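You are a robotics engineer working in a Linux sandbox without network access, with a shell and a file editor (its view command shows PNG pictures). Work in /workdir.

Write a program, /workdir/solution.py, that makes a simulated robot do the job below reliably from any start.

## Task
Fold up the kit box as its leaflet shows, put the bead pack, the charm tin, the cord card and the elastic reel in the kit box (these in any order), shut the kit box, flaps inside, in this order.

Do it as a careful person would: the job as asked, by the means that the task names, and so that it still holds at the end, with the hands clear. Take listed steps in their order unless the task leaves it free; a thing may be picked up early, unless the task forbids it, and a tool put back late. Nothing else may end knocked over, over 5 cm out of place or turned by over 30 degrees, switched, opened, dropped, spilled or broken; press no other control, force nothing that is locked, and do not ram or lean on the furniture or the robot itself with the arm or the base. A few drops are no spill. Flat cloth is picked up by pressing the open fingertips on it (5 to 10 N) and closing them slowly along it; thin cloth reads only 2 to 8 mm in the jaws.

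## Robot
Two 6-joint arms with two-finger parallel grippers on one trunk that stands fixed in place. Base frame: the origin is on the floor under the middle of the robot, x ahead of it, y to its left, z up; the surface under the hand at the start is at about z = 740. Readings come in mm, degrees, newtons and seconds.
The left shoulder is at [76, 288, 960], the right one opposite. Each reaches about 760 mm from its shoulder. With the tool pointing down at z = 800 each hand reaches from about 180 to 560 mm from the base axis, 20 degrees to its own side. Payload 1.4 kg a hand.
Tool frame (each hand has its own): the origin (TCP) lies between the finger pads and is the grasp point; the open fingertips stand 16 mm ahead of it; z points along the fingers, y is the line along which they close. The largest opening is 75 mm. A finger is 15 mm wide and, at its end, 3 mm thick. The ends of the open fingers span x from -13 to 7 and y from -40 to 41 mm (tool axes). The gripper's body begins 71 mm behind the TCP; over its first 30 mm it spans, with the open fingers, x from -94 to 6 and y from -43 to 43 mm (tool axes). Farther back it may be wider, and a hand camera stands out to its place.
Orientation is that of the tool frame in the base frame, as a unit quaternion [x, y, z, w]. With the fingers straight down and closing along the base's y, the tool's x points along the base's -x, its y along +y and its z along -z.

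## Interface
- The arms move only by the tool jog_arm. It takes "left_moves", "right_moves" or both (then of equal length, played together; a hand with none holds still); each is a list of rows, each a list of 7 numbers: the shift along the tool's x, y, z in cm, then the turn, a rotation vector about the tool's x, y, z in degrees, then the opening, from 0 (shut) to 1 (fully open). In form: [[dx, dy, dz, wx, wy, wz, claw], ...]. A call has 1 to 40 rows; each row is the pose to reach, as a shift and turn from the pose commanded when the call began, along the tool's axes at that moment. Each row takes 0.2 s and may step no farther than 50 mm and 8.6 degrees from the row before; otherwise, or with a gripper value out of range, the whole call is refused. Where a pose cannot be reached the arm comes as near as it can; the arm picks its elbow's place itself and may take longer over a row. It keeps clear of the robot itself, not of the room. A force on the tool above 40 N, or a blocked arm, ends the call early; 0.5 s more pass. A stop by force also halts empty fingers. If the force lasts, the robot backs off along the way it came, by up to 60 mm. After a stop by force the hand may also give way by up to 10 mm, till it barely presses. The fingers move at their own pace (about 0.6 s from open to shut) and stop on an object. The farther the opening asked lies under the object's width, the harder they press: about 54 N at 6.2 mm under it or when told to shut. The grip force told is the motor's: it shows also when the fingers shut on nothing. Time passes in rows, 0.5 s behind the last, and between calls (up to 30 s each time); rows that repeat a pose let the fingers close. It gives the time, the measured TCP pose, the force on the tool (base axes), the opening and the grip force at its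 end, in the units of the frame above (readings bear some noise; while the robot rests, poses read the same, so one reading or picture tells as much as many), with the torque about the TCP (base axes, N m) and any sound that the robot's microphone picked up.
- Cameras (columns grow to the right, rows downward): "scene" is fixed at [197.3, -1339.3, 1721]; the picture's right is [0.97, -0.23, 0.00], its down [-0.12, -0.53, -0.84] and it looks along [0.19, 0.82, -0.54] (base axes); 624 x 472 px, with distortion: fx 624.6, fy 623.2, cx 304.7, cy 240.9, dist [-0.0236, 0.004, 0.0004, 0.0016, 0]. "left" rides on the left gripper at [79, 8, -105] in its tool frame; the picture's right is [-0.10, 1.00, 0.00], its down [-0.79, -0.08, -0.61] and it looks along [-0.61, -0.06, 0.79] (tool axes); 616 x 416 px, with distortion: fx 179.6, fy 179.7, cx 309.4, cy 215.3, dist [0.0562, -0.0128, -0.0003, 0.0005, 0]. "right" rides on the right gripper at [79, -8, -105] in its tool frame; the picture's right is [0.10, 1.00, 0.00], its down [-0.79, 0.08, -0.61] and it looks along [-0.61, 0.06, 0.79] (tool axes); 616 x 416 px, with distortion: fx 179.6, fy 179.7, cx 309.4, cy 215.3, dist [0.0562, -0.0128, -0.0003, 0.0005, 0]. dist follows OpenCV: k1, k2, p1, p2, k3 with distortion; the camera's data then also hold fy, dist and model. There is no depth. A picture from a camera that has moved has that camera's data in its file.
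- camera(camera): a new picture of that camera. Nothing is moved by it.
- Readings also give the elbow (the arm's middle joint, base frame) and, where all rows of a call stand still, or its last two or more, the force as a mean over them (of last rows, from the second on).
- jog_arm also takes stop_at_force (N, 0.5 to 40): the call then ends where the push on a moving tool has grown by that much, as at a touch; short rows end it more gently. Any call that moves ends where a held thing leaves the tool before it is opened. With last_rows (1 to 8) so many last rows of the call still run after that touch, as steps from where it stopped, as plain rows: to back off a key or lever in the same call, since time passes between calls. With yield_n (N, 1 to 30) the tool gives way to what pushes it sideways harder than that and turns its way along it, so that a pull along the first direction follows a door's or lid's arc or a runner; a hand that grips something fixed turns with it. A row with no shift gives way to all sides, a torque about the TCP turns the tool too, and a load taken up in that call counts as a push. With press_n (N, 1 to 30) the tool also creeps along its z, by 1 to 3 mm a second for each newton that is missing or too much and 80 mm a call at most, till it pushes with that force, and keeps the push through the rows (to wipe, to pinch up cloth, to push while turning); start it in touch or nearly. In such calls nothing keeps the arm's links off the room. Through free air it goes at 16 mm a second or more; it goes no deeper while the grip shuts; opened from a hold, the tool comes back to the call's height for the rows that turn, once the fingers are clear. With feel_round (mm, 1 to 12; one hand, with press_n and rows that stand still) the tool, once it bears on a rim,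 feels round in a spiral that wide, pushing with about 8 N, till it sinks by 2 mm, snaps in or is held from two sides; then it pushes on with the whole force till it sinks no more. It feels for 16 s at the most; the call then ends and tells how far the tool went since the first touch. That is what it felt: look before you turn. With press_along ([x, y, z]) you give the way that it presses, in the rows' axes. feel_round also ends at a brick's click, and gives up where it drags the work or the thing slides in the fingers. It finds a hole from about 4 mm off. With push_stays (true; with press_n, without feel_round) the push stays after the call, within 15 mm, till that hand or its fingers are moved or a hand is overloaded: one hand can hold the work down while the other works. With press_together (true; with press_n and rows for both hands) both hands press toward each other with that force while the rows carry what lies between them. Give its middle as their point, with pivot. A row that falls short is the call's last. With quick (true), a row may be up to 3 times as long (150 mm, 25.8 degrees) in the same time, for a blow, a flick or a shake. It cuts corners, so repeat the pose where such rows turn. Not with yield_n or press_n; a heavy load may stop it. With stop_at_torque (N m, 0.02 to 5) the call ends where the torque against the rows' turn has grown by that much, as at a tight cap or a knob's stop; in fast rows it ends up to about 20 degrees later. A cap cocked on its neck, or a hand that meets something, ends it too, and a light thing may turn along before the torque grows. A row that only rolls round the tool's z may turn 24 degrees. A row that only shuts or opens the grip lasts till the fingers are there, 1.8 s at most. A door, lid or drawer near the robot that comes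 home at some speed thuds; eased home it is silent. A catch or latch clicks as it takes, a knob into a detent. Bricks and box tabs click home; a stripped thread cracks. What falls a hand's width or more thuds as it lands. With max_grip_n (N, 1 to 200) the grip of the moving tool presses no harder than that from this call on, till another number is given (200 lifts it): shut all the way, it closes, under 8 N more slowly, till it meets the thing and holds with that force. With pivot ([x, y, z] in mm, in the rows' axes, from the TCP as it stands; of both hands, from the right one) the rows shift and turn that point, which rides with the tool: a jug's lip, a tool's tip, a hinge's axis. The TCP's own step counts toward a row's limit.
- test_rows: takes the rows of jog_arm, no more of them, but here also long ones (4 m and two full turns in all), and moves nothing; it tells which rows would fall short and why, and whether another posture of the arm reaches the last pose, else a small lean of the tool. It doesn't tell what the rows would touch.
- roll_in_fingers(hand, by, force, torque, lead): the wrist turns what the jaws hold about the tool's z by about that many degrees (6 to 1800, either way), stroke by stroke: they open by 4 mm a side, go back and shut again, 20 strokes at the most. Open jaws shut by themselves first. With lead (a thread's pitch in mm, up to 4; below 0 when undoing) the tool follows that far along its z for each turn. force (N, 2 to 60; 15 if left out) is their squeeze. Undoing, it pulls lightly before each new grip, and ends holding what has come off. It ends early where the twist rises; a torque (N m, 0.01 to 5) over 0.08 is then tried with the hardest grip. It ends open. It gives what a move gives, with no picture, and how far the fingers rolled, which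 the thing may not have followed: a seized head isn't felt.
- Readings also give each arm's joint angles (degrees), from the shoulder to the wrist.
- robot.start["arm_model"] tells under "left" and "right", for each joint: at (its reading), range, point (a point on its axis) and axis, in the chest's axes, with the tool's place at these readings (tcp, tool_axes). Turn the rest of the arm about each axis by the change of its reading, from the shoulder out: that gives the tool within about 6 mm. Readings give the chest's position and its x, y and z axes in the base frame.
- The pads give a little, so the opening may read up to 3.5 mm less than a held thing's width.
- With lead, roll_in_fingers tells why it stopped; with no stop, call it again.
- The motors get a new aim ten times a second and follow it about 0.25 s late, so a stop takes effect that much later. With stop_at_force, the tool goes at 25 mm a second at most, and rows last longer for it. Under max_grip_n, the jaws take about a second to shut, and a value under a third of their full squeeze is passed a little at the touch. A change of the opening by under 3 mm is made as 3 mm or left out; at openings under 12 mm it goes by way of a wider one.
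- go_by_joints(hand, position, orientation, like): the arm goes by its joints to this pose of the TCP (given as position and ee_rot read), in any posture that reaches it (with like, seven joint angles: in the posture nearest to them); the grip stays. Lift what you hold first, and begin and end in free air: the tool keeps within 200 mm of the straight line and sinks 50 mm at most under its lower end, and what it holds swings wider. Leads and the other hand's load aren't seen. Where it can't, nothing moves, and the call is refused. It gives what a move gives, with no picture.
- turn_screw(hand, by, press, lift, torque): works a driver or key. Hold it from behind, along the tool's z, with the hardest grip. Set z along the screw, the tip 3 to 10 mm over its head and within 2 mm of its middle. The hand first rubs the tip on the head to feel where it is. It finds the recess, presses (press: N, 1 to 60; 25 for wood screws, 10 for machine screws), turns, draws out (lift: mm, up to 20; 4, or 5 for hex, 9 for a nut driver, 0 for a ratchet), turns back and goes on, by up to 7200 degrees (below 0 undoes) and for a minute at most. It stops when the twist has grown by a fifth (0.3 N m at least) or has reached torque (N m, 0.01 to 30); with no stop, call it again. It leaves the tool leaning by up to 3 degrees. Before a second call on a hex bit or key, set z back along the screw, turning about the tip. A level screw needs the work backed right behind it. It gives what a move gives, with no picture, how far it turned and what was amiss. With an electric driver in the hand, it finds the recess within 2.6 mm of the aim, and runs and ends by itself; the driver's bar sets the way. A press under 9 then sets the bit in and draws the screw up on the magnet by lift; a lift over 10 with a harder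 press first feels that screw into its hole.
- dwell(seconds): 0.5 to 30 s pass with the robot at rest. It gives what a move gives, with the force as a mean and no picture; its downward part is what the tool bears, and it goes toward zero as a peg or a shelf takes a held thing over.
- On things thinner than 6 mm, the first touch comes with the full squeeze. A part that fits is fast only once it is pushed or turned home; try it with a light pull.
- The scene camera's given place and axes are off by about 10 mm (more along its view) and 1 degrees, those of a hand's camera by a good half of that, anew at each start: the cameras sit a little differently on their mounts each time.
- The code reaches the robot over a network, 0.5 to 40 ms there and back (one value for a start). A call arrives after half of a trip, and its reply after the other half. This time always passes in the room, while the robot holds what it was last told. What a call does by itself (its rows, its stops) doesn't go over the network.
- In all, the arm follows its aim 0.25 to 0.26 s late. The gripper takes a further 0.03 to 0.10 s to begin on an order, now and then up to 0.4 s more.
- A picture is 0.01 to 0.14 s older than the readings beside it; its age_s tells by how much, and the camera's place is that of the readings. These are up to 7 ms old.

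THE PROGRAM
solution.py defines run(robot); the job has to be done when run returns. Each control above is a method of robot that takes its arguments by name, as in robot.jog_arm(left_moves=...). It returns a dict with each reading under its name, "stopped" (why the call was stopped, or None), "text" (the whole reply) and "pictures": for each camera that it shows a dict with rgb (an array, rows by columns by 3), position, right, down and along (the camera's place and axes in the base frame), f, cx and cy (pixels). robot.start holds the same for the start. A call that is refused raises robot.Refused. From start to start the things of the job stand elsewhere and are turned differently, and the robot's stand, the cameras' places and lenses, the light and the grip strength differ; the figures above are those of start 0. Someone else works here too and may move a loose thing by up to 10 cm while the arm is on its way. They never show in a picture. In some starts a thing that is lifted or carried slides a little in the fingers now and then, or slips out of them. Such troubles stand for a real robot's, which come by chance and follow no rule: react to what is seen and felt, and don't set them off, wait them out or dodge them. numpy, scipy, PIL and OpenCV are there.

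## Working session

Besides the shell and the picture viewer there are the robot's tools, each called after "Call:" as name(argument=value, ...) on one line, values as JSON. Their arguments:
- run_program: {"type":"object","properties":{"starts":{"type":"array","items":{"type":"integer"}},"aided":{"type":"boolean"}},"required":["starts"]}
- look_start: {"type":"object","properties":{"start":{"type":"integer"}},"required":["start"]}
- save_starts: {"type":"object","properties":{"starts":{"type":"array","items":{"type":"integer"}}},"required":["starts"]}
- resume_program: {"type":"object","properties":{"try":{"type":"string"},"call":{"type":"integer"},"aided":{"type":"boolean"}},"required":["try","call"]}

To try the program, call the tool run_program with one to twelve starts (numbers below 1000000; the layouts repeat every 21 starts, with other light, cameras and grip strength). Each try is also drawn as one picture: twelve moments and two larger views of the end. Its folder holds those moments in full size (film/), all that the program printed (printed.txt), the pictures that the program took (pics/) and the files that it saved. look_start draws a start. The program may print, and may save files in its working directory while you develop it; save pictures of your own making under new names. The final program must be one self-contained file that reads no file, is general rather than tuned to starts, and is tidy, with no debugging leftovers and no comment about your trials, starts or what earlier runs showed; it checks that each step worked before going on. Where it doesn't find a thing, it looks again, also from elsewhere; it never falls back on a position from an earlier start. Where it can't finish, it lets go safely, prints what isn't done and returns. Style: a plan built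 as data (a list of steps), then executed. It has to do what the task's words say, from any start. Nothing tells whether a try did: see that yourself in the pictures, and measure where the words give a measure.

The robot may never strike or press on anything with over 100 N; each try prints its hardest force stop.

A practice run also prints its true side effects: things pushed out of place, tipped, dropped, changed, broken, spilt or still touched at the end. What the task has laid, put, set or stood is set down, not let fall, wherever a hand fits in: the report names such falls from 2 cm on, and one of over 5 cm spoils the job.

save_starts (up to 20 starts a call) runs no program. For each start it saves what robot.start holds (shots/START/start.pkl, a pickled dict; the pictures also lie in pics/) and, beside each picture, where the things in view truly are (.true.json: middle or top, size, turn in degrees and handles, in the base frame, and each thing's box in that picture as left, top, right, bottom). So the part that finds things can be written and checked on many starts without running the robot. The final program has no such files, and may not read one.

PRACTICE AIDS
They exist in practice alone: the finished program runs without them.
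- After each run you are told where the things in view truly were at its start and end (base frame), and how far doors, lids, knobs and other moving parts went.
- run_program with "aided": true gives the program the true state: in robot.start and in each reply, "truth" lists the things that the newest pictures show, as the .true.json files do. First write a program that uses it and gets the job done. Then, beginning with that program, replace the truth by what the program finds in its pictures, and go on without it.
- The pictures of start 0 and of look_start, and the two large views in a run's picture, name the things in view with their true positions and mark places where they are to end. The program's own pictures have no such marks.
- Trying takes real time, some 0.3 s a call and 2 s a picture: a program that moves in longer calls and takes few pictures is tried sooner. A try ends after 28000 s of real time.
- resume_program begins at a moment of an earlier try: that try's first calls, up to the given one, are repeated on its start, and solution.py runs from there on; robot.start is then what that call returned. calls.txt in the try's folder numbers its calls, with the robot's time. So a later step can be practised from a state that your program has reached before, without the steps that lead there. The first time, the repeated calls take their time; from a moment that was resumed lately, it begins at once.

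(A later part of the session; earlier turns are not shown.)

```bash
cd /workdir && cat src/c_*.py
```

```text
# ---------------------------------------------------------------- pictures

MAT_TINT = np.array([-0.25, -0.08])     # log(red / green), log(blue / green)


def read_tool(reply, hand):
    return pose(Rotation.from_quat(reply[f"{hand}_ee_rot"]).as_matrix(), reply[f"{hand}_position"])


def read_camera(data):
    axes = np.column_stack([data["right"], data["down"], data["along"]])
    return pose(Rotation.from_matrix(axes).as_matrix(), data["position"])


def disc(size):
    return cv2.getStructuringElement(cv2.MORPH_ELLIPSE, (size, size))


def opened(mask, size):
    return cv2.morphologyEx(mask.astype("u1"), cv2.MORPH_OPEN, disc(size)) > 0


def grown(mask, size):
    return cv2.dilate(mask.astype("u1"), disc(size)) > 0


def tint(rgb):
    logs = np.log(rgb + 4.0)
    return logs[..., 0] - logs[..., 1], logs[..., 2] - logs[..., 1]


class Picture:
    """A hand camera's picture, colour-balanced on the green mat and sorted by colour."""

    def __init__(self, hand, lens, q, gap):
        self.hand, self.lens, self.q, self.gap = hand, lens, q, gap
        rgb = cv2.GaussianBlur(np.asarray(self.lens["rgb"], "f4"), (0, 0), 0.6)
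        red, blue = tint(rgb)
        greenish = (red < -0.15) & (blue < 0.02) & (blue > -0.25) & (rgb[..., 1] > 60)
        if greenish.mean() > 0.02:
            gain = np.exp(MAT_TINT - [np.median(red[greenish]), np.median(blue[greenish])])
            rgb *= np.array([gain[0], 1.0, gain[1]], "f4")
        self.rgb = rgb
        self.magenta = rgb[..., 0] + rgb[..., 2] - 2 * rgb[..., 1]
        red, blue = tint(cv2.GaussianBlur(rgb, (0, 0), 0.8))
        self.red, self.blue = red, blue
        dark = rgb.max(-1) < 0.33 * np.percentile(rgb[..., 1], 80)
        self.pink = (red > 0.11) & (red + blue > 0.15) & (blue > -0.05) & (blue < red + 0.06) & ~dark
        self.mat = (red < -0.13) & (red + blue < -0.19) & (blue > -0.22) & (blue > red) & ~dark
        grey = ~self.pink & ~self.mat & (abs(red) < 0.16) & (abs(blue - red) < 0.16) | dark
        core = opened(grey, 11)
        self.hidden = grown(core | opened(grey, 5) & grown(core, 25), 5)

    def project(self, camera, points):
        """Pixels of points seen from a camera pose; NaN outside the lens's field."""
        local = (points - camera[:3, 3]) @ camera[:3, :3]
        depth = np.where(local[..., 2] > 5, local[..., 2], np.nan)
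        x, y = local[..., 0] / depth, local[..., 1] / depth
        r2 = x * x + y * y
        k1, k2, p1, p2, k3 = self.lens["dist"]
        scale = np.where(r2 < 4.2, 1 + r2 * (k1 + r2 * (k2 + r2 * k3)), np.nan)
        u = x * scale + 2 * p1 * x * y + p2 * (r2 + 2 * x * x)
        v = y * scale + p1 * (r2 + 2 * y * y) + 2 * p2 * x * y
        return np.stack([self.lens["f"] * u + self.lens["cx"], self.lens["fy"] * v + self.lens["cy"]], -1)

    def slopes(self, camera, points):
        """Pixels of points, and how they change per mm along x, y and z."""
        pixels = self.project(camera, points)
        return pixels, 10 * (self.project(camera, points[:, None] + 0.1 * np.eye(3)) - pixels[:, None])

    @staticmethod
    def sample(layer, pixels, outside=0.0, order=0):
        where = np.nan_to_num(pixels, nan=-9.0)
        return ndimage.map_coordinates(layer, [where[..., 1], where[..., 0]], order=order, cval=outside)

    def card_edges(self, pixels, normals, radius):
        """How far along each normal the pink card ends, within a radius; NaN where it does not."""
        offsets = np.arange(-radius - 3, radius + 3.01, 0.5)
        line = pixels[:, None] + normals[:, None] * offsets[:, None]
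        level = self.sample(self.magenta, line, np.nan, order=1)
        pink, hidden = self.sample(self.pink, line), self.sample(self.hidden, line, 1)
        drop = np.nan_to_num(level[:, 5:-7] - level[:, 7:-5])
        inside, beyond = level[:, 2:-10], np.minimum(level[:, 8:-4], level[:, 10:-2])
        valid = pink[:, 1:-11] & ~hidden[:, 6:-6] & ~hidden[:, 10:-2] & (beyond < 0.5 * inside)
        valid &= (drop >= np.roll(drop, 1, 1)) & (drop >= np.roll(drop, -1, 1)) & (drop > 5)
        valid[:, [0, -1]] = False
        offsets = offsets[6:-6]
        best = np.where(valid, np.minimum(drop, 14) * np.exp(-(offsets / radius) ** 2), 0).argmax(1)
        row, best = np.arange(len(best)), np.clip(best, 1, len(offsets) - 2)
        before, peak, after = (drop[row, best + k] for k in (-1, 0, 1))
        fine = np.clip(0.5 * (before - after) / (before - 2 * peak + after - 1e-6), -1, 1)
        return np.where(valid[row, best], offsets[best] + 0.5 * fine, np.nan)

    def fingertip(self, near, way):
        """The pixel of a dark fingertip that points along `way`, on a lighter ground, or None."""
        frame = np.array([[-way[1], way[0]], way])
        offsets = grid(np.arange(-26, 26, 0.5), np.arange(-30, 26, 0.5)).reshape(104, 112, 2)
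        patch = self.sample(self.rgb[..., :2].max(-1), near + offsets @ frame, order=1)
        dark, light = np.percentile(patch[30:74, :16], 20), np.percentile(patch[:, -30:], 15)
        parts = ndimage.label(patch < (dark + light) / 2)[0]
        roots = parts[30:74, 4][parts[30:74, 4] > 0]
        if light < 1.4 * dark or not len(roots):
            return None
        finger = offsets[parts == np.bincount(roots).argmax()]
        end = finger[:, 1].max()
        point = finger[finger[:, 1] > end - 2]
        if end > 22 or np.ptp(point[:, 0]) > 7:
            return None
        return near + np.array([point[:, 0].mean(), end]) @ frame


# ---------------------------------------------------------------- where things are

class Tracker:
    """A Kalman filter over the arms' errors, the box's place and its creases' angles.

    An arm truly stands at its readings plus fixed joint offsets plus offsets that
    drift with its posture, on a shifted shoulder; its camera sits off its mount.
    """
    OFFSET = {"left": slice(0, 6), "right": slice(21, 27)}
    DRIFT = {"left": slice(6, 12), "right": slice(27, 33)}
    BASE = {"left": slice(12, 15), "right": slice(33, 36)}
    MOUNT = {"left": slice(15, 21), "right": slice(36, 42)}
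    PLACE, TILT, ANGLES = slice(42, 45), slice(45, 48), slice(48, 48 + len(CREASES))
    DRIFT_SPREAD = np.array([0.12, 0.15, 0.2, 0.3, 0.3, 0.3])

    def __init__(self, start):
        self.mounts = {h: inverse(read_tool(start, h)) @ read_camera(start["pictures"][h]) for h in HANDS}
        self.posture = {h: joints_for(h, read_tool(start, h)) for h in HANDS}
        arm = [1.5, 1.5, 2, 3, 2, 2, *self.DRIFT_SPREAD, 12, 12, 6, 7, 7, 7, 1.2, 1.2, 1.2]
        self.x = np.zeros(self.ANGLES.stop)
        self.P = np.diag(np.square(2 * arm + [300, 300, 90] + [0.05] * 3 + [0.3] * len(CREASES)))

    @property
    def place(self):
        return self.x[self.PLACE].copy()

    @property
    def angles(self):
        return dict(zip(CREASES, self.x[self.ANGLES]))

    def forget(self, part, value, spread):
        index = np.arange(len(self.x))[part]
        self.x[index], self.P[index], self.P[:, index] = value, 0.0, 0.0
        self.P[index, index] = np.square(spread)

    def expect_place(self, place, mm=6.0, degrees=3.0):
        self.forget(self.PLACE, place, [mm, mm, degrees])

    def expect_angles(self, angles, spread=4.0):
        for name, angle in angles.items():
            self.forget(self.ANGLES.start + CREASES.index(name), angle, spread)

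    def tool(self, hand, q):
        """The tool's true pose at these joint readings."""
        x = self.x
        return shift(*x[self.BASE[hand]]) @ tool_at(hand, q + x[self.OFFSET[hand]] + x[self.DRIFT[hand]])

    def joints(self, hand, T):
        """The joint readings at which the tool truly has these poses."""
        x = self.x
        return joints_for(hand, shift(*-x[self.BASE[hand]]) @ T) - x[self.OFFSET[hand]] - x[self.DRIFT[hand]]

    def mount(self, hand):
        offset, angles = np.split(self.x[self.MOUNT[hand]], 2)
        return self.mounts[hand] @ pose(turn(unit(angles), norm(angles)), offset)

    def camera(self, picture):
        return self.tool(picture.hand, picture.q) @ self.mount(picture.hand)

    def own_gripper(self, picture):
        """The pixels that the gripper under the camera covers."""
        half = picture.gap / 2
        finger = [(x, half + y, z) for x, y, z in ((8, -2, 18), (8, 5, 18), (-8, -2, 18), (-8, 5, 18),
                                                   (8, -2, -71), (8, 26, -71), (-94, -2, -71), (-94, 26, -71))]
        mask = np.zeros(picture.mat.shape, "u1")
        for corners in (finger, np.array(finger) * (1, -1, 1), grid((-96, 12), (-46, 46), (-62, -101))):
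            pixels = picture.project(self.mount(picture.hand), np.array(corners, float))
            cv2.fillConvexPoly(mask, cv2.convexHull(pixels[np.isfinite(pixels[:, 0])].astype("i4")), 1)
        return mask > 0

    def box(self):
        lift, nod, roll = self.x[self.TILT]
        return on_table(self.place) @ pose(turn(X, nod) @ turn(Y, roll), lift * Z)

    def panels(self, angles=None):
        return self.box() @ np.array(list(fold({**self.angles, **(angles or {})}).values()))

    def outline(self, picture, places, chosen):
        """The rim points of chosen panels at which the picture should show the pink ending."""
        camera = self.camera(picture)
        eye, keep = camera[:3, 3], chosen[RIM_OWNER]
        owners, cut = RIM_OWNER[keep], RIM_CUT[keep]
        points = carried(places, owners, RIM_POINT[keep])
        outward = np.einsum("nij,nj->ni", places[owners, :3, :3], RIM_NORMAL[keep])
        facing = places[owners, :3, 2]
        facing = facing * np.sign(((eye - points) * facing).sum(1))[:, None]
        points = points + HALF_CARD * facing
        pixels, slopes = picture.slopes(camera, points)
        along = np.einsum("ni,nij->nj", np.cross(outward, facing), slopes)
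        normals = unit(along[:, ::-1] * (1, -1))
        gradient = np.einsum("nij,nj->ni", slopes, normals)
        sense = np.sign((gradient * outward).sum(1))[:, None]
        normals, gradient = normals * sense, gradient * sense
        aside = 2.5 * gradient / np.square(gradient).sum(1)[:, None]
        rays = np.nan_to_num(points - eye + np.array([0 * aside, -aside, aside, 5 * outward]))
        at, inner, outer, beside = first_card(places, eye, rays.reshape(-1, 3)).reshape(4, -1)
        stripe = cut & (-2 * HALF_CARD * (gradient * facing).sum(1) > 1.3)
        slit = abs(beside - 1) < 0.03
        seen = (at > 0.985) & np.isfinite(inner) & (np.isinf(outer) | stripe) & ~slit
        seen &= ((gradient * outward).sum(1) > 0.2) & ~picture.sample(picture.hidden, pixels, 1)
        weights = np.minimum(norm(along), 1.0)
        return [a[seen] for a in (owners, points, pixels, normals, gradient, weights)]

    def sensitivity(self, picture, points, gradient, owners=None):
        """How each measurement along a gradient changes with each state."""
        hand, x = picture.hand, self.x
        J = np.zeros((len(points), len(x)))

        def turning(centres, axes):
            return np.radians(np.cross(points, gradient) @ axes.T - gradient @ np.cross(axes, centres).T)

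        camera = self.camera(picture)
        J[:, self.MOUNT[hand]] = -np.hstack([gradient @ camera[:3, :3], turning(camera[:3, 3], camera[:3, :3].T)])
        if owners is not None:
            _, centres, axes = arm_chain(hand, picture.q + x[self.OFFSET[hand]] + x[self.DRIFT[hand]])
            J[:, self.OFFSET[hand]] = J[:, self.DRIFT[hand]] = -turning(centres + x[self.BASE[hand]], axes)
            J[:, self.BASE[hand]] = -gradient
            box, places = self.box(), self.panels()[1:]
            nod, roll, yaw = turning(box[:3, 3], box[:3, :3].T).T
            J[:, self.PLACE] = np.column_stack([gradient[:, :2], yaw])
            J[:, self.TILT] = np.column_stack([gradient[:, 2], nod, roll])
            hinges = np.array([apply(T, PANELS[name].hinge) for name, T in zip(CREASES, places)])
            axes = np.array([T[:3, :3] @ PANELS[name].axis for name, T in zip(CREASES, places)])
            J[:, self.ANGLES] = turning(hinges, axes) * MOVED_BY[owners]
        return J

    def correct(self, prior, J, misses, weights):
        """One Gauss-Newton step from the present state; gives the covariance after it."""
        known = np.linalg.inv(self.P)
        P = np.linalg.inv(known + J.T @ (J * weights[:, None]))
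        self.x = self.x + P @ (J.T @ (weights * misses) + known @ (prior - self.x))
        return P

    def use_fingertips(self, picture):
        """Correct the camera's mount by where the open fingers' points show."""
        hand = picture.hand
        local = APEX + np.outer([-1, 1], Y) * (picture.gap / 2 + 1.7)
        tool = self.tool(hand, picture.q)
        points = apply(tool, local)
        pixels, slopes = picture.slopes(self.camera(picture), points)
        found = [picture.fingertip(at, unit(tool[:3, 2] @ slope)) for at, slope in zip(pixels, slopes)]
        if any(pixel is None for pixel in found):
            return False
        J = self.sensitivity(picture, np.repeat(points, 2, 0), slopes.transpose(0, 2, 1).reshape(4, 3))
        misses = (np.array(found) - pixels).ravel()
        if misses @ np.linalg.solve(J @ self.P @ J.T + np.eye(4), misses) > 20:
            return False
        self.P = self.correct(self.x, J, misses, np.full(4, 1.0))
        return True

    def move_on(self, picture, load=0.0):
        """Let the drifting offsets fade with the change of posture, and loosen under a load."""
        hand = picture.hand
        keep = np.exp(-norm(picture.q - self.posture[hand]) / 60 - 0.02)
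        self.posture[hand], part = picture.q, self.DRIFT[hand]
        self.x[part] *= keep
        self.P[part] *= keep
        self.P[:, part] *= keep
        self.P[part, part] += np.diag(self.DRIFT_SPREAD ** 2 * (1 - keep ** 2 + (load / 4) ** 2))

    def fit(self, picture, chosen, prior, radii):
        """Fit the chosen panels' outline; gives the covariance, and how much of the outline was met."""
        P, met, expected = self.P, 0.0, 0.0
        for radius in radii:
            owners, points, pixels, normals, gradient, weights = self.outline(picture, self.panels(), chosen)
            misses = picture.card_edges(pixels, normals, radius)
            found = np.isfinite(misses)
            met, expected = weights[abs(misses) < 1.5].sum(), weights.sum()
            if found.sum() < 12:
                break
            J = self.sensitivity(picture, points[found], gradient[found], owners[found])
            begin, left = self.x, misses[found]
            for scale in np.array([0.6, 0.3, 0.15]) * radius:
                scale = max(scale, 0.7)
                trust = weights[found] / (1 + (left / scale) ** 2) ** 2 / (2.0 * scale) ** 2
                self.x = begin
                P = self.correct(prior, J, misses[found], trust)
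                left = misses[found] - J @ (self.x - begin)
        return P, met, expected

    def agreement(self, picture, angles, chosen):
        """How well the picture bears out the chosen panels at these angles."""
        places = self.panels(angles)
        _, _, pixels, normals, _, weights = self.outline(picture, places, chosen)
        misses = np.nan_to_num(picture.card_edges(pixels, normals, 4), nan=9.0)
        keep = chosen[FACE_OWNER]
        faces = picture.project(self.camera(picture), carried(places, FACE_OWNER[keep], FACE_POINT[keep]))
        return weights @ (1.5 * np.exp(-(misses / 2.5) ** 2) - 0.5) - 2.0 * picture.sample(picture.mat, faces).sum()

    def scan(self, pictures, ranges):
        """Try all angles in these ranges on the pictures and take the best; gives its agreement."""
        chosen = MOVED_BY[:, [CREASES.index(name) for name in ranges]].any(1)
        trials = [dict(zip(ranges, values)) for values in itertools.product(*ranges.values())]
        scores = [sum(self.agreement(picture, trial, chosen) for picture in pictures) for trial in trials]
        self.expect_angles(trials[int(np.argmax(scores))], 3.0)
        return max(scores)

    def overlap(self, picture, places):
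        """How well the box covers the picture's pink at each of these places."""
        panels = np.array(list(fold(self.angles).values()))
        inside = carried(panels, FACE_OWNER, FACE_POINT)[::6]
        around = carried(panels, RIM_OWNER, RIM_POINT + 10 * RIM_NORMAL)[RIM_CUT][::4]
        eye = apply(inverse(self.box()), self.camera(picture)[:3, 3])
        around = around[np.isinf(first_card(panels, eye, around - eye))]
        votes = np.where(picture.pink, 1.0, np.where(picture.hidden, 0.0, -1.0)).astype("f4")
        votes, scores = cv2.GaussianBlur(votes, (0, 0), 2), []
        points = np.vstack([inside, around])
        weights = np.r_[np.ones(len(inside)), np.full(len(around), -0.6)]
        for some in np.array_split(places, len(places) // 2000 + 1):
            frames = on_table(some)
            world = points @ frames[:, :3, :3].transpose(0, 2, 1) + frames[:, None, :3, 3]
            scores.append(picture.sample(votes, picture.project(self.camera(picture), world)) @ weights)
        return np.concatenate(scores)

    def candidates(self, pictures, mm, degrees):
        """Places round the believed one at which the box could lie, the likeliest first."""
        def scored(centre, span, step, arc, notch):
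            across = np.arange(-span, span + 1, step)
            places = centre + grid(across, across, np.arange(-arc, arc + 1, notch))
            return places[np.argsort(-sum(self.overlap(picture, places) for picture in pictures))]

        places = scored(self.place, mm, 16, degrees, 8)
        for _ in range(4):
            if len(places):
                yield scored(places[0], 16, 4, 8, 2)[0]
                places = places[(abs(wrap(places[:, 2] - places[0, 2])) > 30) | (norm(places - places[0]) > 60)]

    def update(self, picture, unknown=(), begin=None):
        """Take in a picture, leaving out what hangs on creases of unknown angle; False if it does not fit."""
        chosen = ~MOVED_BY[:, [CREASES.index(name) for name in unknown]].any(1)
        prior = self.x.copy()
        if begin is not None:
            self.x[self.PLACE] = begin
        P, met, expected = self.fit(picture, chosen, prior, (20, 12, 7, 4, 3, 3))
        self.last_fit = met, expected
        if met < max(20, 0.55 * expected):
            self.x = prior
            return False
        self.P = P
        return True
```

```bash
cd /workdir && cat src/d_*.py src/e_*.py
```

```text
# ---------------------------------------------------------------- moving the soft arms

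FRICTION = np.array([0.22, 0.8, 0.55, 0.4, 0.5, 0.35])     # how far each joint trails its command
STIFFNESS = np.array([80.0, 80.0, 80.0, 40.0, 10.0, 10.0])  # N m per radian
FLEX = 0.11                                                 # the links give so much more, unseen by the readings
MOST_LEAD = 120.0                                           # with its command farther off, an arm counts as blocked
PARK = np.array([0.0, 12.0, 108.0, 55.0, 90.0, 0.0])        # joint angles out of the other arm's way


@dataclass
class Arm:
    sent: np.ndarray        # the pose that the robot was last told
    target: np.ndarray      # the joint readings that are wanted
    gap: float
    sliding: np.ndarray = field(default_factory=lambda: np.zeros(6))    # which way each joint last went
    trim: np.ndarray = field(default_factory=lambda: np.zeros(6))       # what is added against sagging
    push: np.ndarray = field(default_factory=lambda: np.zeros(3))       # the force that the tip exerts
    lead: np.ndarray = field(default_factory=lambda: np.zeros(6))       # how far the motors give under it


class Arms:
    """Moves both tools to true poses, given in a working frame, and lets their tips push."""

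    def __init__(self, robot, tracker):
        self.robot, self.tracker, self.reply = robot, tracker, robot.start
        self.frame, self.heard = np.eye(4), ""
        self.start_over()

    def start_over(self):
        """Take the present poses as the commanded ones."""
        tools = {hand: read_tool(self.reply, hand) for hand in HANDS}
        self.arm = {hand: Arm(T, joints_for(hand, T), min(self.gap(hand), OPENING)) for hand, T in tools.items()}

    def joints(self, hand):
        """The joint readings, less what the links give under the load."""
        arm, read = self.arm[hand], joints_for(hand, read_tool(self.reply, hand))
        return read - FLEX * (arm.target + (1 + FLEX) * arm.lead - read)

    def gap(self, hand):
        return self.reply[f"{hand}_finger_gap"]

    def pose(self, hand):
        return inverse(self.frame) @ self.tracker.tool(hand, self.joints(hand))

    def aim(self, hand):
        return inverse(self.frame) @ self.tracker.tool(hand, self.arm[hand].target)

    def tip(self, hand):
        return tip_of(self.pose(hand))

    def push(self, hand):
        return self.frame[:3, :3].T @ self.arm[hand].push

    def go(self, paths, push=None, gap=None, mm=30.0, degrees=6.0, hold=0, **options):
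        """Take hands through poses together; hands that are not named keep their pose and push."""
        paths = {h: list(path) if isinstance(path, list) else [path] for h, path in paths.items()}
        count = max(map(len, paths.values()))
        paths = {h: [self.aim(h)] + path + path[-1:] * (count - len(path)) for h, path in paths.items()}
        rows = {h: [] for h in paths}
        for k in range(count):
            n = max(steps_between(path[k], path[k + 1], mm, degrees) for path in paths.values())
            for h, path in paths.items():
                rows[h] += [self.frame @ blend(path[k], path[k + 1], (i + 1) / n) for i in range(n)]
        self.run({h: self.tracker.joints(h, np.array(poses)) for h, poses in rows.items()}, push, gap, hold, **options)

    def run(self, routes, push=None, gap=None, hold=0, **options):
        """Follow rows of joint angles, leading each joint by its friction and by the load it is to bear."""
        for hand, route in routes.items():
            if joint_slack(route).min() < -7 or (abs(route - np.clip(route, *LIMITS.T)) > 1.5).any():
                raise Failed(f"the {hand} hand cannot reach")
        commands = {}
        for hand, route in routes.items():
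            arm, commands[hand] = self.arm[hand], []
            wanted = self.frame[:3, :3] @ (push or {}).get(hand, np.zeros(3))
            for i, q in enumerate(list(route) + [route[-1]] * hold):
                arm.push = wanted if i else (arm.push + wanted) / 2
                T, centres, axes = arm_chain(hand, q)
                levers = np.cross(axes, tip_of(T) - centres)
                lead = levers @ arm.push / 1000 / STIFFNESS
                lead = np.degrees(lead) * MOST_LEAD / max(norm(lead @ levers), MOST_LEAD)
                arm.sliding = np.clip(arm.sliding + 4 * (q - arm.target) + (lead - arm.lead), -1, 1)
                arm.target, arm.lead = q, lead
                command = q + arm.sliding * FRICTION + arm.trim + (1 + FLEX) * lead
                command[2] = max(command[2], FOREARM_BEND + 4)
                commands[hand].append(tool_at(hand, np.clip(command, *(LIMITS + (0.5, -0.5)).T)))
            arm.gap = float(np.clip((gap or {}).get(hand, arm.gap), 0, OPENING))
        self.send(commands, options)

    def send(self, commands, options):
        """Jog through commanded poses, in calls and steps of the size that the robot takes."""
        def row(hand, T):
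            D = inverse(self.arm[hand].sent) @ T
            return [*map(float, D[:3, 3] / 10), *map(float, rotation_vector(D[:3, :3])), self.arm[hand].gap / OPENING]

        todo = [dict(zip(commands, poses)) for poses in zip(*commands.values())]
        while todo:
            rows, last = [], {h: self.arm[h].sent for h in todo[0]}
            for poses in todo:
                n = max(steps_between(last[h], T, 48, 8.4) for h, T in poses.items())
                rows += [{h: blend(last[h], T, (i + 1) / n) for h, T in poses.items()} for i in range(n)]
                last = poses
            batch, todo = rows[:40], rows[40:]
            self.reply = self.robot.jog_arm(**{f"{h}_moves": [row(h, T[h]) for T in batch] for h in last}, **options)
            text, stopped = self.reply["text"], self.reply["stopped"]
            self.heard += "".join(line for line in text.splitlines() if line.startswith("heard"))
            if stopped and "left the tool" in stopped:
                done = int(stopped.split("row ")[1].split()[0])
                resting = {h: self.arm[h].sent for h in HANDS}
                todo = [{**resting, **poses} for poses in batch[min(done, len(batch) - 1):] + todo]
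                batch = [{h: read_tool(self.reply, h) for h in HANDS}]
            elif stopped or "out of reach" in text:
                self.start_over()
                raise Failed(stopped or "a pose was out of reach")
            for hand, T in batch[-1].items():
                self.arm[hand].sent = T

    def settle(self, *hands, within=1.5):
        """Trim free hands' commands till their tips are where they are meant to be."""
        for _ in range(3):
            off = [h for h in hands if norm(self.tip(h) - tip_of(self.aim(h))) > within]
            if not off:
                return
            for hand in off:
                arm = self.arm[hand]
                miss = arm.target - self.joints(hand)
                against = (miss * arm.sliding < 0) & (abs(miss) > 0.12)
                arm.sliding = np.where(against, np.sign(miss), arm.sliding)
                arm.trim = np.clip(arm.trim + np.where(against, 0.0, 0.8 * miss), -1.5, 1.5)
            self.run({h: self.arm[h].target[None] for h in off}, hold=1)

    def rise(self, *hands, height=110.0, gap=None):
        """Lift hands straight up from where they are till their tips are that high over the table."""
        paths = {}
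        for hand in hands:
            T = self.pose(hand)
            lift = TABLE + height - apply(self.frame, tip_of(T))[2]
            if lift > 1:
                self.arm[hand].target = self.joints(hand)
                paths[hand] = shift(z=lift) @ T
        if paths:
            self.go(paths, gap=gap)

    def swing(self, stops):
        """Rows of joint angles through stops, along which no tip sinks under its way's ends."""
        rows = {h: [] for h in stops}
        for k in range(len(next(iter(stops.values()))) - 1):
            n = max(int((abs(q[k + 1] - q[k]) / [5, 5, 6, 7, 7, 8]).max()) + 1 for q in stops.values())
            for hand, q in stops.items():
                low = min(tip_of(tool_at(hand, end))[2] for end in q[k:k + 2])
                for share in np.arange(1, n + 1) / n:
                    T = tool_at(hand, q[k] + share * (q[k + 1] - q[k]))
                    rows[hand].append(shift(z=max(0.0, low - tip_of(T)[2])) @ T)
        return rows

    def travel(self, goals, gap=None):
        """Swing raised hands to far poses (None parks one), round each other if need be."""
        ends = {h: PARK if T is None else self.tracker.joints(h, self.frame @ T) for h, T in goals.items()}
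        ways = []
        for detour in ((), *[(h,) for h in goals], tuple(goals)):
            stops = {}
            for hand, end in ends.items():
                now = self.arm[hand].target
                aside = [np.r_[PARK[:5], q[5]] for q in (now, end)] if hand in detour else [now] * 2 * bool(detour)
                stops[hand] = [now, *aside, end]
            rows = self.swing(stops)
            poses = [rows.get(h) or itertools.repeat(tool_at(h, self.arm[h].target)) for h in HANDS]
            ways.append((min(hands_apart(*pair) for pair in zip(*poses)), rows))
            if ways[-1][0] > 25:
                break
        rows = max(ways, key=lambda way: way[0])[1]
        for hand in goals:
            self.arm[hand].trim = np.zeros(6)
        self.run({h: joints_for(h, np.array(poses)) for h, poses in rows.items()}, gap=gap, hold=1)

    def wait(self, seconds):
        self.reply = self.robot.dwell(seconds=seconds)

    def picture(self, hand):
        lens = self.robot.camera(camera=hand)["pictures"][hand]
        flex = joints_for(hand, read_tool(self.reply, hand)) - self.joints(hand)
        return Picture(hand, lens, joints_for(hand, read_camera(lens) @ inverse(self.tracker.mounts[hand])) - flex,
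                       self.gap(hand))


# ---------------------------------------------------------------- the table and the goods

LEAFLET_HEIGHT = 320.0


@dataclass
class Thing:
    """A flat block, or a disc if it is as long as it is wide."""
    length: float
    width: float
    height: float
    coloured: float         # the length of the part that has its colour
    colour: object = None   # tells its pixels by their tint
    slot: tuple = None      # its place in the box

    @property
    def round(self):
        return self.length == self.width

    def distance(self, points, place, length):
        """How far points lie outside its outline."""
        local = (points[..., :2] - place[:2]) @ turn(Z, place[2])[:2, :2]
        if self.round:
            return norm(local) - self.width / 2
        beyond = abs(local) - (length / 2, self.width / 2)
        return norm(np.maximum(beyond, 0)) + np.minimum(beyond.max(-1), 0)

    def match(self, votes, points, yaws):
        """The place at which its outline best parts high votes within from low ones without, and how well."""
        cell = points[1, 0, 0] - points[0, 0, 0]
        count = int((np.hypot(self.length, self.width) / 2 + 10) / cell)
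        across, scores = cell * np.arange(-count, count + 1), []
        for yaw in yaws:
            beyond = self.distance(grid(across, across), (0, 0, yaw), self.coloured).reshape(len(across), -1)
            inside = np.clip(0.5 - beyond / cell, 0, 1)
            around = (1 - inside) * (beyond < 9)
            stencil = (inside / inside.sum() - around / around.sum()) / 2
            scores.append(cv2.filter2D(votes, -1, stencil, borderType=cv2.BORDER_CONSTANT))
        score = np.max(scores)
        k, i, j = np.median(np.argwhere(np.array(scores) >= score - 0.004), 0).round().astype(int)
        return np.array([*points[i, j, :2], yaws[k]]), score


BOARD = Thing(290, 100, 6, 290)
GOODS = {
    "bead pack": Thing(58, 30, 17, 56, lambda r, b: (r > 0.08) & (b > 0.03) & (abs(b - r + 0.01) < 0.1), (-42, 26)),
    "cord card": Thing(62, 32, 17, 46, lambda r, b: (r > 0.3) & (b < -0.08) & (r + b > 0.12), (42, 26)),
    "charm tin": Thing(43, 43, 17, 43, lambda r, b: (abs(r + 0.045) < 0.08) & (abs(b - 0.05) < 0.1), (-42, -20)),
    "elastic reel": Thing(46, 46, 16, 46, lambda r, b: (b > 0.28) & (b > r + 0.1), (42, -20)),
}


def patch(low, high, cell, height=0.0):
    """A grid of points at a height over the table."""
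    xs, ys = (np.arange(a, b, cell) for a, b in zip(low, high))
    return grid(xs, ys, [TABLE + height]).reshape(len(xs), len(ys), 3)


def from_above(tracker, pictures, masks, points, heights=(0.0,)):
    """Votes from -1 to 1 on whether masks show over points at all these heights; 0 where nothing is seen."""
    total, count = 0.0, 1e-9
    for picture, mask in zip(pictures, masks):
        camera, layer = tracker.camera(picture), np.where(tracker.own_gripper(picture), np.nan, 2.0 * mask - 1)
        values = np.min([picture.sample(layer, picture.project(camera, points + z * Z), np.nan, 1) for z in heights], 0)
        weights = np.isfinite(values) * (200 / norm(points - camera[:3, 3])) ** 3
        total, count = total + weights * np.nan_to_num(values), count + weights
    return total / count * (count > 0.02)


def find_good(tracker, pictures, good, low, high, foot):
    """The place (x, y, yaw) of a good that stands at a height within a rectangle, or None."""
    masks = [opened(good.colour(p.red, p.blue) & ~tracker.own_gripper(p), 3) for p in pictures]
    masks, yaws = [~opened(~mask, 15) for mask in masks], np.arange(0, 180, 15.0)
    for cell in (2.0, 1.0):
        points = patch(low, high, cell, foot)
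        votes = from_above(tracker, pictures, masks, points, (3.0, good.height))
        place, score = good.match(votes, points, [0.0] if good.round else yaws)
        low, high, yaws = place[:2] - 50, place[:2] + 50, place[2] + np.arange(-14, 15, 2.0)
    find_good.score = score
    return place if score > 0.42 else None


class Table:
    """The mat, and how far points stay from what lies on it and stands round it."""

    def __init__(self, tracker, pictures):
        points = patch((100, -600), (1000, 800), 4.0)
        local = apply(inverse(tracker.box()), points)
        blank = grown(np.any([panel.covers(local) for panel in PANELS.values()], 0), 7)
        votes = from_above(tracker, pictures, [p.mat for p in pictures], points)
        mat = opened(votes > 0, 3)
        parts = ndimage.label(mat | blank)[0]
        mat &= parts == parts[blank].max()
        xs, ys = points[mat.sum(1) > 20, 0, 0], points[0, mat.sum(0) > 12, 1]
        self.low, self.high = np.array([xs[0], ys[0]]), np.array([xs[-1], ys[-1]])
        inside = ((points[..., :2] > self.low) & (points[..., :2] < self.high)).all(-1)
        self.board = BOARD.match(np.where(inside & ~blank, -votes, -1.0), points, np.arange(0, 180, 3.0))[0]
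        self.goods = {}

    def foot(self, place):
        """How high over the table a good stands at a place."""
        return BOARD.height * (BOARD.distance(place, self.board, BOARD.length) < 0)

    def from_edge(self, points):
        """How far points lie within the table's near and right edges."""
        return (points[..., :2] - self.low).min(-1) + 15

    def room(self, points, but=None):
        """The distance of points from the leaflet and the tools behind the mat, and from the goods.

        The board counts too, unless a good is left out in order to take it.
        """
        solids = [((self.high + (-30, 70) - points[..., :2]).min(-1), LEAFLET_HEIGHT)]
        solids += [(GOODS[name].distance(points, place, GOODS[name].length), self.foot(place) + GOODS[name].height)
                   for name, place in self.goods.items() if name != but]
        if not but:
            solids.append((BOARD.distance(points, self.board, BOARD.length), BOARD.height))
        aside = np.array([solid[0] for solid in solids])
        above = np.array([points[..., 2] - TABLE - solid[1] for solid in solids])
        return np.where((aside > 0) & (above > 0), np.hypot(aside, above), np.maximum(aside, above)).min(0)
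```

```bash
cd /workdir && cat src/f_*.py src/g_*.py src/h_*.py
```

```text
# ---------------------------------------------------------------- choosing how and where to work

ENOUGH, AMPLE = 4.0, 11.0       # margins, in degrees of a joint or mm of room
TRUNK = 185.0                   # the robot's body ends behind this x


@dataclass(eq=False)
class Part:
    """One way for a hand to do its part of a step: a function that gives its poses, and the telling ones."""
    hand: str
    stroke: object
    poses: np.ndarray
    cost: float = 0.0
    gap: float = 0.0


def parts(hand, stroke, keys, *options, gap=0.0):
    """A part for each choice of the stroke's leading arguments; values that are listed later cost more."""
    found = []
    for choice in itertools.product(*map(enumerate, options)):
        ranks, values = zip(*choice)
        bound = partial(stroke, *values)
        found.append(Part(hand, bound, np.array([bound(*key) for key in keys]), 0.4 * sum(ranks), gap))
    return found


def card_points(angles, without=()):
    """Points on the card in the box frame, but for some panels."""
    owners, points = np.r_[RIM_OWNER, FACE_OWNER], np.vstack([RIM_POINT, FACE_POINT])
    keep = ~np.isin(owners, [NAMES.index(name) for name in without])
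    return carried(np.array(list(fold(angles).values())), owners[keep], points[keep])


def clear_of(points, options, room=3.0):
    """Those parts in which the hand stays off the table and off those points that stand up from it."""
    def gap_to(part, T):
        local, balls = apply(inverse(T), points[points[:, 2] > 8]), BALLS[part.hand][:-3]
        x, y, back = local[:, 0], abs(local[:, 1]), APEX[2] - local[:, 2]
        fingers = np.max([x - 7, 0.73 * (-x - 0.93 * back), y - part.gap / 2 - 3 - 0.23 * back, -back, back - 87], 0)
        body = norm(local[:, None] - balls[:, :3]) - balls[:, 3]
        return np.r_[fingers, body.ravel(), apply(T, balls[:, :3])[:, 2] - balls[:, 3]].min()

    return [part for part in options if min(gap_to(part, T) for T in part.poses) > room]


def pairs(firsts, seconds, room=12.0):
    """Those pairs of parts in which the two hands stay apart."""
    def apart(a, b):
        left, right = (a, b) if a.hand == "left" else (b, a)
        return min(hands_apart(*poses) for poses in zip(*np.broadcast_arrays(left.poses, right.poses)))

    return [(a, b) for a in firsts for b in seconds if apart(a, b) > room]


class Planner:
    """Rates teams of parts at places of the box, and finds the way to a better place."""
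    STEP = np.array([15.0, 15.0, 7.5])

    def __init__(self, tracker, table):
        self.tracker, self.table = tracker, table

    def margin(self, part, frames, but=None):
        """How far a part stays from the arm's limits and from knocking into things, at each frame."""
        T = frames[:, None] @ part.poses
        margin = joint_slack(self.tracker.joints(part.hand, T)).min(1)
        points = [[*(APEX + side * part.gap / 2 * Y), 5] for side in (-1, 1)]
        T, balls = T[margin > -5], np.vstack([BALLS[part.hand], points])
        centres = balls[:, :3] @ T[..., :3, :3].swapaxes(-1, -2) + T[..., None, :3, 3]
        room = np.minimum(self.table.room(centres, but), centres[..., 0] - TRUNK) - balls[:, 3]
        tips = centres[..., -1, :]
        support = np.where(tips[..., 2] < TABLE + 4, self.table.from_edge(tips) - 10, AMPLE)
        margin[margin > -5] = np.minimum(margin[margin > -5], np.minimum(room.min(-1), support).min(-1))
        return np.minimum(margin, AMPLE) - part.cost

    def rate(self, teams, places):
        """The margin of each team at each place."""
        frames = on_table(np.reshape(places, (-1, 3)))
        margins = {part: self.margin(part, frames) for part in {part for team in teams for part in team}}
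        return np.array([np.min([margins[part] for part in team], 0) - 0.05 * sum(part.cost for part in team)
                         for team in teams], "f4")

    def choose(self, teams):
        """The best team where the box is now, and its margin."""
        margins = self.rate(teams, self.tracker.place)[:, 0]
        return teams[margins.argmax()], margins.max()

    def freedom(self, places):
        """How far the box stays from things, and its floor from tipping over the table's edge."""
        frames = on_table(places)
        outline = carried(np.array(list(fold(self.tracker.angles).values())), RIM_OWNER, RIM_POINT)[RIM_CUT][::5]
        world = np.vstack([outline, grid((-96, 96), (-64, 64), [0])]) @ frames[:, :3, :3].swapaxes(1, 2)
        world += frames[:, None, :3, 3]
        return np.minimum(self.table.room(world).min(1) * 1.5, self.table.from_edge(world[:, -4:]).min(1) + 15)

    def route(self, grips, coming):
        """Places along which to slide the box, by any of these grips, to where the coming steps' teams can work."""
        here = self.tracker.place
        first, last = (np.round((np.array(end) - here) / self.STEP) for end in ((320, -90, -150), (620, 430, 75)))
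        ranges = [np.arange(min(a, 0), max(b, 0) + 1) for a, b in zip(first, last)]
        cells = grid(*ranges)
        places, start = here + cells * self.STEP, np.flatnonzero(~cells.any(1))[0]
        freedom = self.freedom(places)
        nodes = np.flatnonzero(freedom > min(freedom[start], 6) - 3)
        nodes = nodes[(self.rate(grips, places[nodes]).max(0) > 1) | (nodes == start)]
        places, freedom, start = places[nodes], freedom[nodes], np.searchsorted(nodes, start)
        a, b = cKDTree(cells[nodes]).query_pairs(1.8, output_type="ndarray").T
        toll = 1 + np.square(np.maximum(22 - freedom, 0) / 8)
        lengths = norm((places[a] - places[b]) * (1, 1, 3)) * (toll[a] + toll[b]) / 2
        costs, before = sparse.csgraph.dijkstra(sparse.coo_matrix((lengths, (a, b)), (len(nodes),) * 2),
                                                False, start, True)
        goals = np.flatnonzero(np.isfinite(costs) & (freedom > min(10, freedom[np.isfinite(costs)].max() - 1)))
        margin = self.rate(next(coming), places[goals]).max(0)
        keep = margin >= min(ENOUGH + 3, margin.max() - 1)
        goals, margin = goals[keep], margin[keep]
        for teams in coming:
            joint = np.minimum(margin, self.rate(teams, places[goals]).max(0))
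            if joint.max() < ENOUGH + 2:
                break
            goals, margin = goals[joint >= ENOUGH + 2], joint[joint >= ENOUGH + 2]
        path = [goals[np.argmax(50 * margin + 4 * np.minimum(freedom[goals], 30) - costs[goals])]]
        while path[-1] != start:
            path.append(before[path[-1]])
        path = places[path[::-1]]
        path[1:-1] = (path[:-2] + 2 * path[1:-1] + path[2:]) / 4
        return path

    def leg(self, grips, path):
        """The grip that gets farthest along a path, and that much of the path."""
        margins = np.minimum.accumulate(self.rate(grips, path), 1)
        count = max((margins > min(0.5, margins[:, 1].max() - 0.5)).sum(1).max(), 2)
        return grips[margins[:, count - 1].argmax()], path[:count]


# ---------------------------------------------------------------- the hands' poses, in the box frame

OUTWARD = {"left": 180.0, "right": 0.0}     # the bearing of each hand's own side of the box


def pressing(point, toward, lean, pitch, side, height=0.0):
    """Shut fingers over a point of the flat card."""
    return reach([*point, HALF_CARD + height], attitude(toward, lean, pitch, side))


def holders(hand, points, toward):
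    return parts(hand, pressing, [()], points, (toward, toward + 40, toward - 40), (32, 18), (10, 32), (1, -1))


def radial(name, angle):
    return cos(angle) * PANELS[name].outward + sin(angle) * Z


def at_panel(name, along, pitch, side, angle, radius, lean):
    """Shut fingers behind a panel that stands at an angle, leaning outward over its crease."""
    panel = PANELS[name]
    point = panel.hinge + along * panel.axis + radius * radial(name, angle) - HALF_CARD * radial(name, angle + 90)
    return reach(point, attitude(bearing(*panel.outward[:2]), lean, pitch, side))


def at_back_ear(hand, lean, roll, pitch, angle, radius=39.0):
    """Shut fingers behind a back ear: low at first, so that the side does not lean in, then higher."""
    s, height = SIGN[hand], np.interp(angle, [25, 90], [13, 30])
    camera = 270 - s * np.interp(angle, [0, 150], [roll, 0])
    point = np.array([s * (96.5 + 0.1 * height - radius * sin(angle)), 61 + radius * cos(angle), height])
    R = turn(Y, s * lean) @ facing(camera, pitch)
    return reach(point + APEX[0] * R[:, 0], R)


def on_front_ear(hand, begin, pitch, angle):
    """Fingers astride a front ear, with the camera toward its crease from the angle `begin` on."""
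    s = SIGN[hand]
    point = (s * (100 - 36 * sin(angle)), -61 - 36 * cos(angle), 27)
    return reach(point, facing(90 - s * max(angle, begin), pitch))


def on_side(hand, camera, along, pitch, out=0.0):
    """Fingers astride a side that stands."""
    return reach((SIGN[hand] * (96.5 + out), along, 19), facing(camera, pitch))


def front_contact(along, stage):
    """Where and which way to push the inner wall: up to stage 90 the front rises, then it rolls in."""
    wall, roll = min(stage, 90), max(stage - 90, 0)
    ahead = partial(radial, "front wall")
    way = ahead(stage + 90)
    point = (along, -64, HALF_CARD) + 43 * ahead(wall) + 7 * ahead(wall + roll / 2)
    return point + np.interp(wall, [10, 70], [24, 31]) * ahead(stage) - np.interp(wall, [10, 55], [15, 3]) * way, way


def front_lean(stage):
    return np.interp(stage, [50, 90, 135, 180, 225], [50, 35, 30, 15, 0])


def front_gap(stage):
    """The opening that keeps the outer finger behind the front wall while the inner one rolls."""
    span = (front_contact(0, stage)[0][1] + 66) / cos(front_lean(stage)) + max(180 - stage, 0) / 2
    gap = min(1.2 * (stage - 100), span)
    return gap if gap > 12 else 0.0


def at_front(along, pitch, stage):
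    R = turn(Y, -pitch * np.clip((stage - 50) / 80, 0, 1)) @ attitude(270, front_lean(stage), 0, -1)
    return reach(front_contact(along, stage)[0] + 2.5 * R[:, 0], R, front_gap(stage) / 2 + HALF_CARD)


def on_lid(pitch, side, wall, lid, radius, lean, off=0.0):
    """Shut fingers on the lid's outer face, or off it, while the back wall and the lid stand at these angles."""
    point = apply(fold({"back wall": wall, "lid": lid})["lid"], (0, 107 + radius, -off))
    return reach(point, attitude(90, lean, pitch, side))


def before_box(pitch, side, y, z, lean):
    """Shut fingers that lean away from the box's front."""
    return reach((0, y, z), attitude(270, lean, pitch, side))


def grasp(camera, pitch, point=(0, 0), foot=0.0):
    """Fingers round a good that stands at a point."""
    offset = 9 * sin(pitch - 21) * np.array([cos(camera), sin(camera)])
    return reach([*(point - offset), foot + 3.5], facing(camera, pitch))


def side_grips():
    """Ways to slide the box by its left side."""
    return [(part,) for part in parts("left", on_side, [()], ["left"], (270, 90), (10, -15), (10, -15, 30))]


def flat_grips():
    """Ways to slide the flat blank under two fingertips, pressed on its ears or wings."""
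    spots = [np.array([s * x, y]) for s in (-1, 1) for x, y in ((118, -86), (118, 86), (108, 178))]
    teams = []
    for toward in range(0, 360, 45):
        lefts, rights = ([parts(hand, pressing, [()], [spot], [way], [12], [24], [side])[0] for spot in spots]
                         for hand, way, side in (("left", toward, 1), ("right", toward + 180, -1)))
        teams += [(lefts[i], rights[j]) for i, j in itertools.permutations(range(len(spots)), 2)
                  if (spots[i] - spots[j]) @ (cos(toward), sin(toward)) > 130]
    return teams


# ---------------------------------------------------------------- what the steps share

SURVEY = [      # for each hand: where its tip is, and its attitude
    {"left": ((380, 230, 900), (90, 10, 0, 1)), "right": ((360, -170, 900), (-90, 10, 0, -1))},
    {"left": ((470, 190, 850), (90, 35, 15, 1)), "right": ((440, -40, 860), (-90, 35, 15, -1))},
    {"left": ((400, 200, 860), (170, 15, 10, -1)), "right": ((430, -120, 850), (-170, 15, 10, 1))},
    {"left": ((430, 170, 860), (50, 10, 20, 1)), "right": ((400, -130, 880), (-50, 25, 15, -1))},
]


class Job:
    """The robot, what it knows of the scene, and the skills that several steps use."""

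    def __init__(self, robot):
        self.tracker = Tracker(robot.start)
        self.arms = Arms(robot, self.tracker)
        self.table = self.planner = None

    # -- looking

    def survey(self):
        """Look round from several poses: find the box, the arms' errors, the mat and the goods."""
        arms, tracker = self.arms, self.tracker
        pictures = [arms.picture(hand) for hand in HANDS]
        for views in SURVEY:
            pictures += self.view(views)
        for picture in pictures:
            tracker.use_fingertips(picture)
        tracker.expect_place((450, 100, 0))
        if not self.search(pictures, 192, 180):
            raise Failed("the blank is not to be seen")
        self.table = Table(tracker, pictures)
        self.planner = Planner(tracker, self.table)
        for name in GOODS:
            self.spot(name, pictures)

    def view(self, views):
        """Pictures from poses in the base frame, with the fingers open."""
        self.arms.rise(*HANDS, height=self.headroom())
        lift = shift(z=max(0.0, self.headroom() - 110))
        self.arms.travel({hand: inverse(self.arms.frame) @ lift @ reach(point, attitude(*way))
                          for hand, (point, way) in views.items()}, gap=dict.fromkeys(views, OPENING))
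        return [self.arms.picture(hand) for hand in views]

    def take_in(self, pictures, place, mm, unknown=(), roughly=False):
        """Fit the box, believed near a place, to pictures; unless most of them fit, nothing is kept."""
        tracker, fits = self.tracker, []
        before = tracker.x.copy(), tracker.P.copy()
        tracker.expect_place(place, mm, mm / 2)
        for picture in pictures:
            tracker.move_on(picture)
            begin = next(tracker.candidates([picture], 48, 16)) if roughly and len(fits) < 2 else None
            fits.append(tracker.update(picture, unknown, begin))
        if np.mean(fits) < (0.7 if len(fits) > 2 else 0.5):
            tracker.x, tracker.P = before
            return False
        self.arms.frame = on_table(tracker.place)
        return True

    def search(self, pictures, mm, degrees, unknown=()):
        places = self.tracker.candidates(pictures[:2], mm, degrees)
        return any(self.take_in(pictures, place, 30, unknown, roughly=True) for place in places)

    def look(self, *hands, mm=4.0, unknown=()):
        """Find the box from where the hands are or, failing that, from elsewhere; gives the pictures."""
        pictures = [self.arms.picture(hand) for hand in hands]
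        if self.take_in(pictures, self.tracker.place, mm, unknown) or self.search(pictures, 112, 32, unknown):
            return pictures
        for views in SURVEY[::3]:
            if self.search(pictures := self.view(views), 160, 64, unknown):
                return pictures
        raise Failed("the box is not to be seen")

    def measure(self, *scans):
        """Raise the hands and look how some creases stand; each scan gives the angles to try for some of them."""
        self.arms.rise(*HANDS, height=self.headroom())
        pictures = self.look(*HANDS, unknown=[name for ranges in scans for name in ranges])
        for ranges in scans:
            self.tracker.scan(pictures, ranges)
        return self.tracker.angles

    def spot(self, name, pictures, near=None):
        """Look for a good in pictures, near a place or all over the mat, and note where it is."""
        table = self.table
        low, high = (table.low, table.high) if near is None else (near[:2] - 60, near[:2] + 60)
        foot = BOARD.height if near is None else table.foot(near)
        place = find_good(self.tracker, pictures, GOODS[name], low, high, foot)
        if place is not None:
            table.goods[name] = place
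        return place

    # -- moving

    def headroom(self):
        return card_points(self.tracker.angles)[:, 2].max() + 55

    def approach(self, goals, gap=None):
        """Bring hands over poses, with shut fingers unless told, and look at the box from there."""
        arms, height, place = self.arms, max(self.headroom(), 90), self.tracker.place
        arms.rise(*HANDS, height=height)
        arms.travel({hand: shift(z=height - tip_of(goals[hand])[2]) @ goals[hand] if hand in goals else None
                     for hand in HANDS}, gap={**dict.fromkeys(goals, 0.0), **(gap or {})})
        postures = [arms.arm[hand].target for hand in goals]
        self.look(*goals)
        if norm((self.tracker.place - place) * (1, 1, 3)) > 30 or postures[0] is not arms.arm[[*goals][0]].target:
            raise Failed("the box is not where it was")

    def hold(self, holder, force):
        """Press the card onto the table."""
        self.arms.go({holder.hand: holder.stroke(10.0)})
        self.arms.go({holder.hand: holder.stroke()}, push={holder.hand: -force * Z}, mm=5)

    def braced(self, hand, path, push, **options):
        """Take a hand through poses with a push, while the other one, which holds the box, bears half of it."""
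        arms, other = self.arms, OTHER[hand]
        counter = np.r_[-0.5 * push[:2], arms.push(other)[2]]
        arms.go({hand: path, other: arms.aim(other)}, push={hand: push, other: counter}, **options)

    def follow(self, hand, stroke, contact, begin, end, force, most, gap=None, step=13.0, between=None):
        """Push along a stroke, the harder the more the hand lags; gives how far it got.

        `contact` tells the point that is pushed, and which way, at each stage of the stroke.
        """
        arms, at, stalls, aside = self.arms, begin, 0, 0.0
        for _ in range(30):
            aim = min(at + step, end)
            point, way = contact(aim)
            way = unit(way + contact(at)[1])
            across = unit(np.cross(way, np.cross(contact(at + 30)[1], contact(at - 30)[1])))
            self.braced(hand, stroke(aim), force * way + aside * across, gap=gap and {hand: gap(aim)}, mm=6)
            if between:
                between()
            got = apply(arms.pose(hand) @ inverse(stroke(aim)), point)
            stages = np.arange(at - 20, aim + 25)
            reached = stages[np.argmin([norm(contact(stage)[0] - got) for stage in stages])]
            stalls = stalls + 1 if reached < at + step / 4 and force >= most else 0
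            force = np.clip(force + 0.25 * (point - got) @ way + 0.3, 0, most)
            aside = np.clip(aside + 0.1 * (contact(reached)[0] - got) @ across, -3, 3)
            at = reached
            if at > end - 4 or stalls > 1:
                break
        return at

    def steer(self, goals, times=1):
        """Move to poses against whatever resists, by adding to the pushes what is missing."""
        arms = self.arms
        pushes = {hand: arms.push(hand) for hand in goals}
        for _ in range(times):
            for hand, T in goals.items():
                lag = tip_of(arms.aim(hand)) - arms.tip(hand)
                pushes[hand] = np.clip(pushes[hand] + lag * (0.06, 0.18, 0.25), -14, 14)
            arms.go(goals, push=pushes, mm=5, hold=1)

    def ease(self, *hands):
        """Take the load off hands where they are."""
        self.arms.go({hand: self.arms.pose(hand) for hand in hands})

    def let_go(self):
        """Open the fingers a little and raise both hands clear."""
        arms = self.arms
        arms.go({h: arms.pose(h) for h in HANDS}, gap={h: arms.gap(h) + 12 * (arms.gap(h) > 1) for h in HANDS}, hold=2)
        arms.rise(*HANDS, height=max(self.headroom(), 100))

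    # -- sliding the box to where a step can be done

    def pinch(self, grip):
        """Take a side between the fingers, which sets it upright."""
        arms, hand = self.arms, grip.hand
        out = np.clip(25 * cos(self.tracker.angles[f"{hand} side"]), 0, 15)
        arms.go({hand: [shift(z=35) @ grip.stroke(out), grip.stroke(out)]}, mm=20)
        arms.go({hand: grip.stroke()}, gap={hand: 0.0}, hold=4, max_grip_n=200)
        if not 0.6 < arms.gap(hand) < 6:
            raise Failed(f"the {hand} side is not between the fingers")
        self.tracker.expect_angles({f"{hand} side": 88})

    def carry(self, grip, path):
        arms, hand = self.arms, grip.hand
        self.approach({hand: grip.stroke()}, gap={hand: 48})
        self.pinch(grip)
        arms.go({hand: list(inverse(arms.frame) @ on_table(path[1:]) @ shift(z=2) @ grip.stroke())}, mm=18, degrees=5)
        arms.frame = on_table(path[-1])
        arms.go({hand: grip.stroke()})
        arms.go({hand: grip.stroke()}, gap={hand: 24}, hold=2)

    def drag(self, team, path, force=7.0):
        arms = self.arms
        self.approach({part.hand: part.stroke() for part in team})
        arms.go({part.hand: part.stroke(10.0) for part in team})
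        arms.go({part.hand: part.stroke() for part in team}, push=dict.fromkeys(HANDS, -force * Z), mm=5)
        frames = inverse(arms.frame) @ on_table(path)
        for k in range(0, len(path) - 1, 2):
            paths = {part.hand: list(frames[k:k + 3] @ part.stroke()) for part in team}
            ways = {hand: tip_of(poses[-1]) - tip_of(poses[0]) for hand, poses in paths.items()}
            pushes = {hand: force * (0.55 * way / max(norm(way), 12) - Z) for hand, way in ways.items()}
            arms.go({hand: poses[1:] for hand, poses in paths.items()}, push=pushes, mm=10, degrees=4)
        arms.go({hand: arms.pose(hand) for hand in HANDS}, push=dict.fromkeys(HANDS, -2 * Z))

    def make_ready(self, steps):
        """Choose the team for the first of these steps, after sliding the box to a better place if need be."""
        planner, tracker = self.planner, self.tracker
        for _ in range(7):
            team, margin = planner.choose(steps[0].teams(self))
            if margin >= ENOUGH:
                return team
            standing = tracker.angles["left side"] > 55
            grips = side_grips() if standing else flat_grips()
            path = planner.route(grips, (step.teams(self) for step in steps))
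            if len(path) < 2:
                break
            grip, path = planner.leg(grips, path)
            if standing:
                self.carry(*grip, path)
            else:
                self.drag(grip, path)
            tracker.expect_place(path[-1])
            self.arms.rise(*HANDS, height=max(self.headroom(), 100))
            self.look(*(part.hand for part in grip), mm=15)
        team, margin = planner.choose(steps[0].teams(self))
        if margin < -2:
            raise Failed("there is no place at which the hands can do it")
        return team
```

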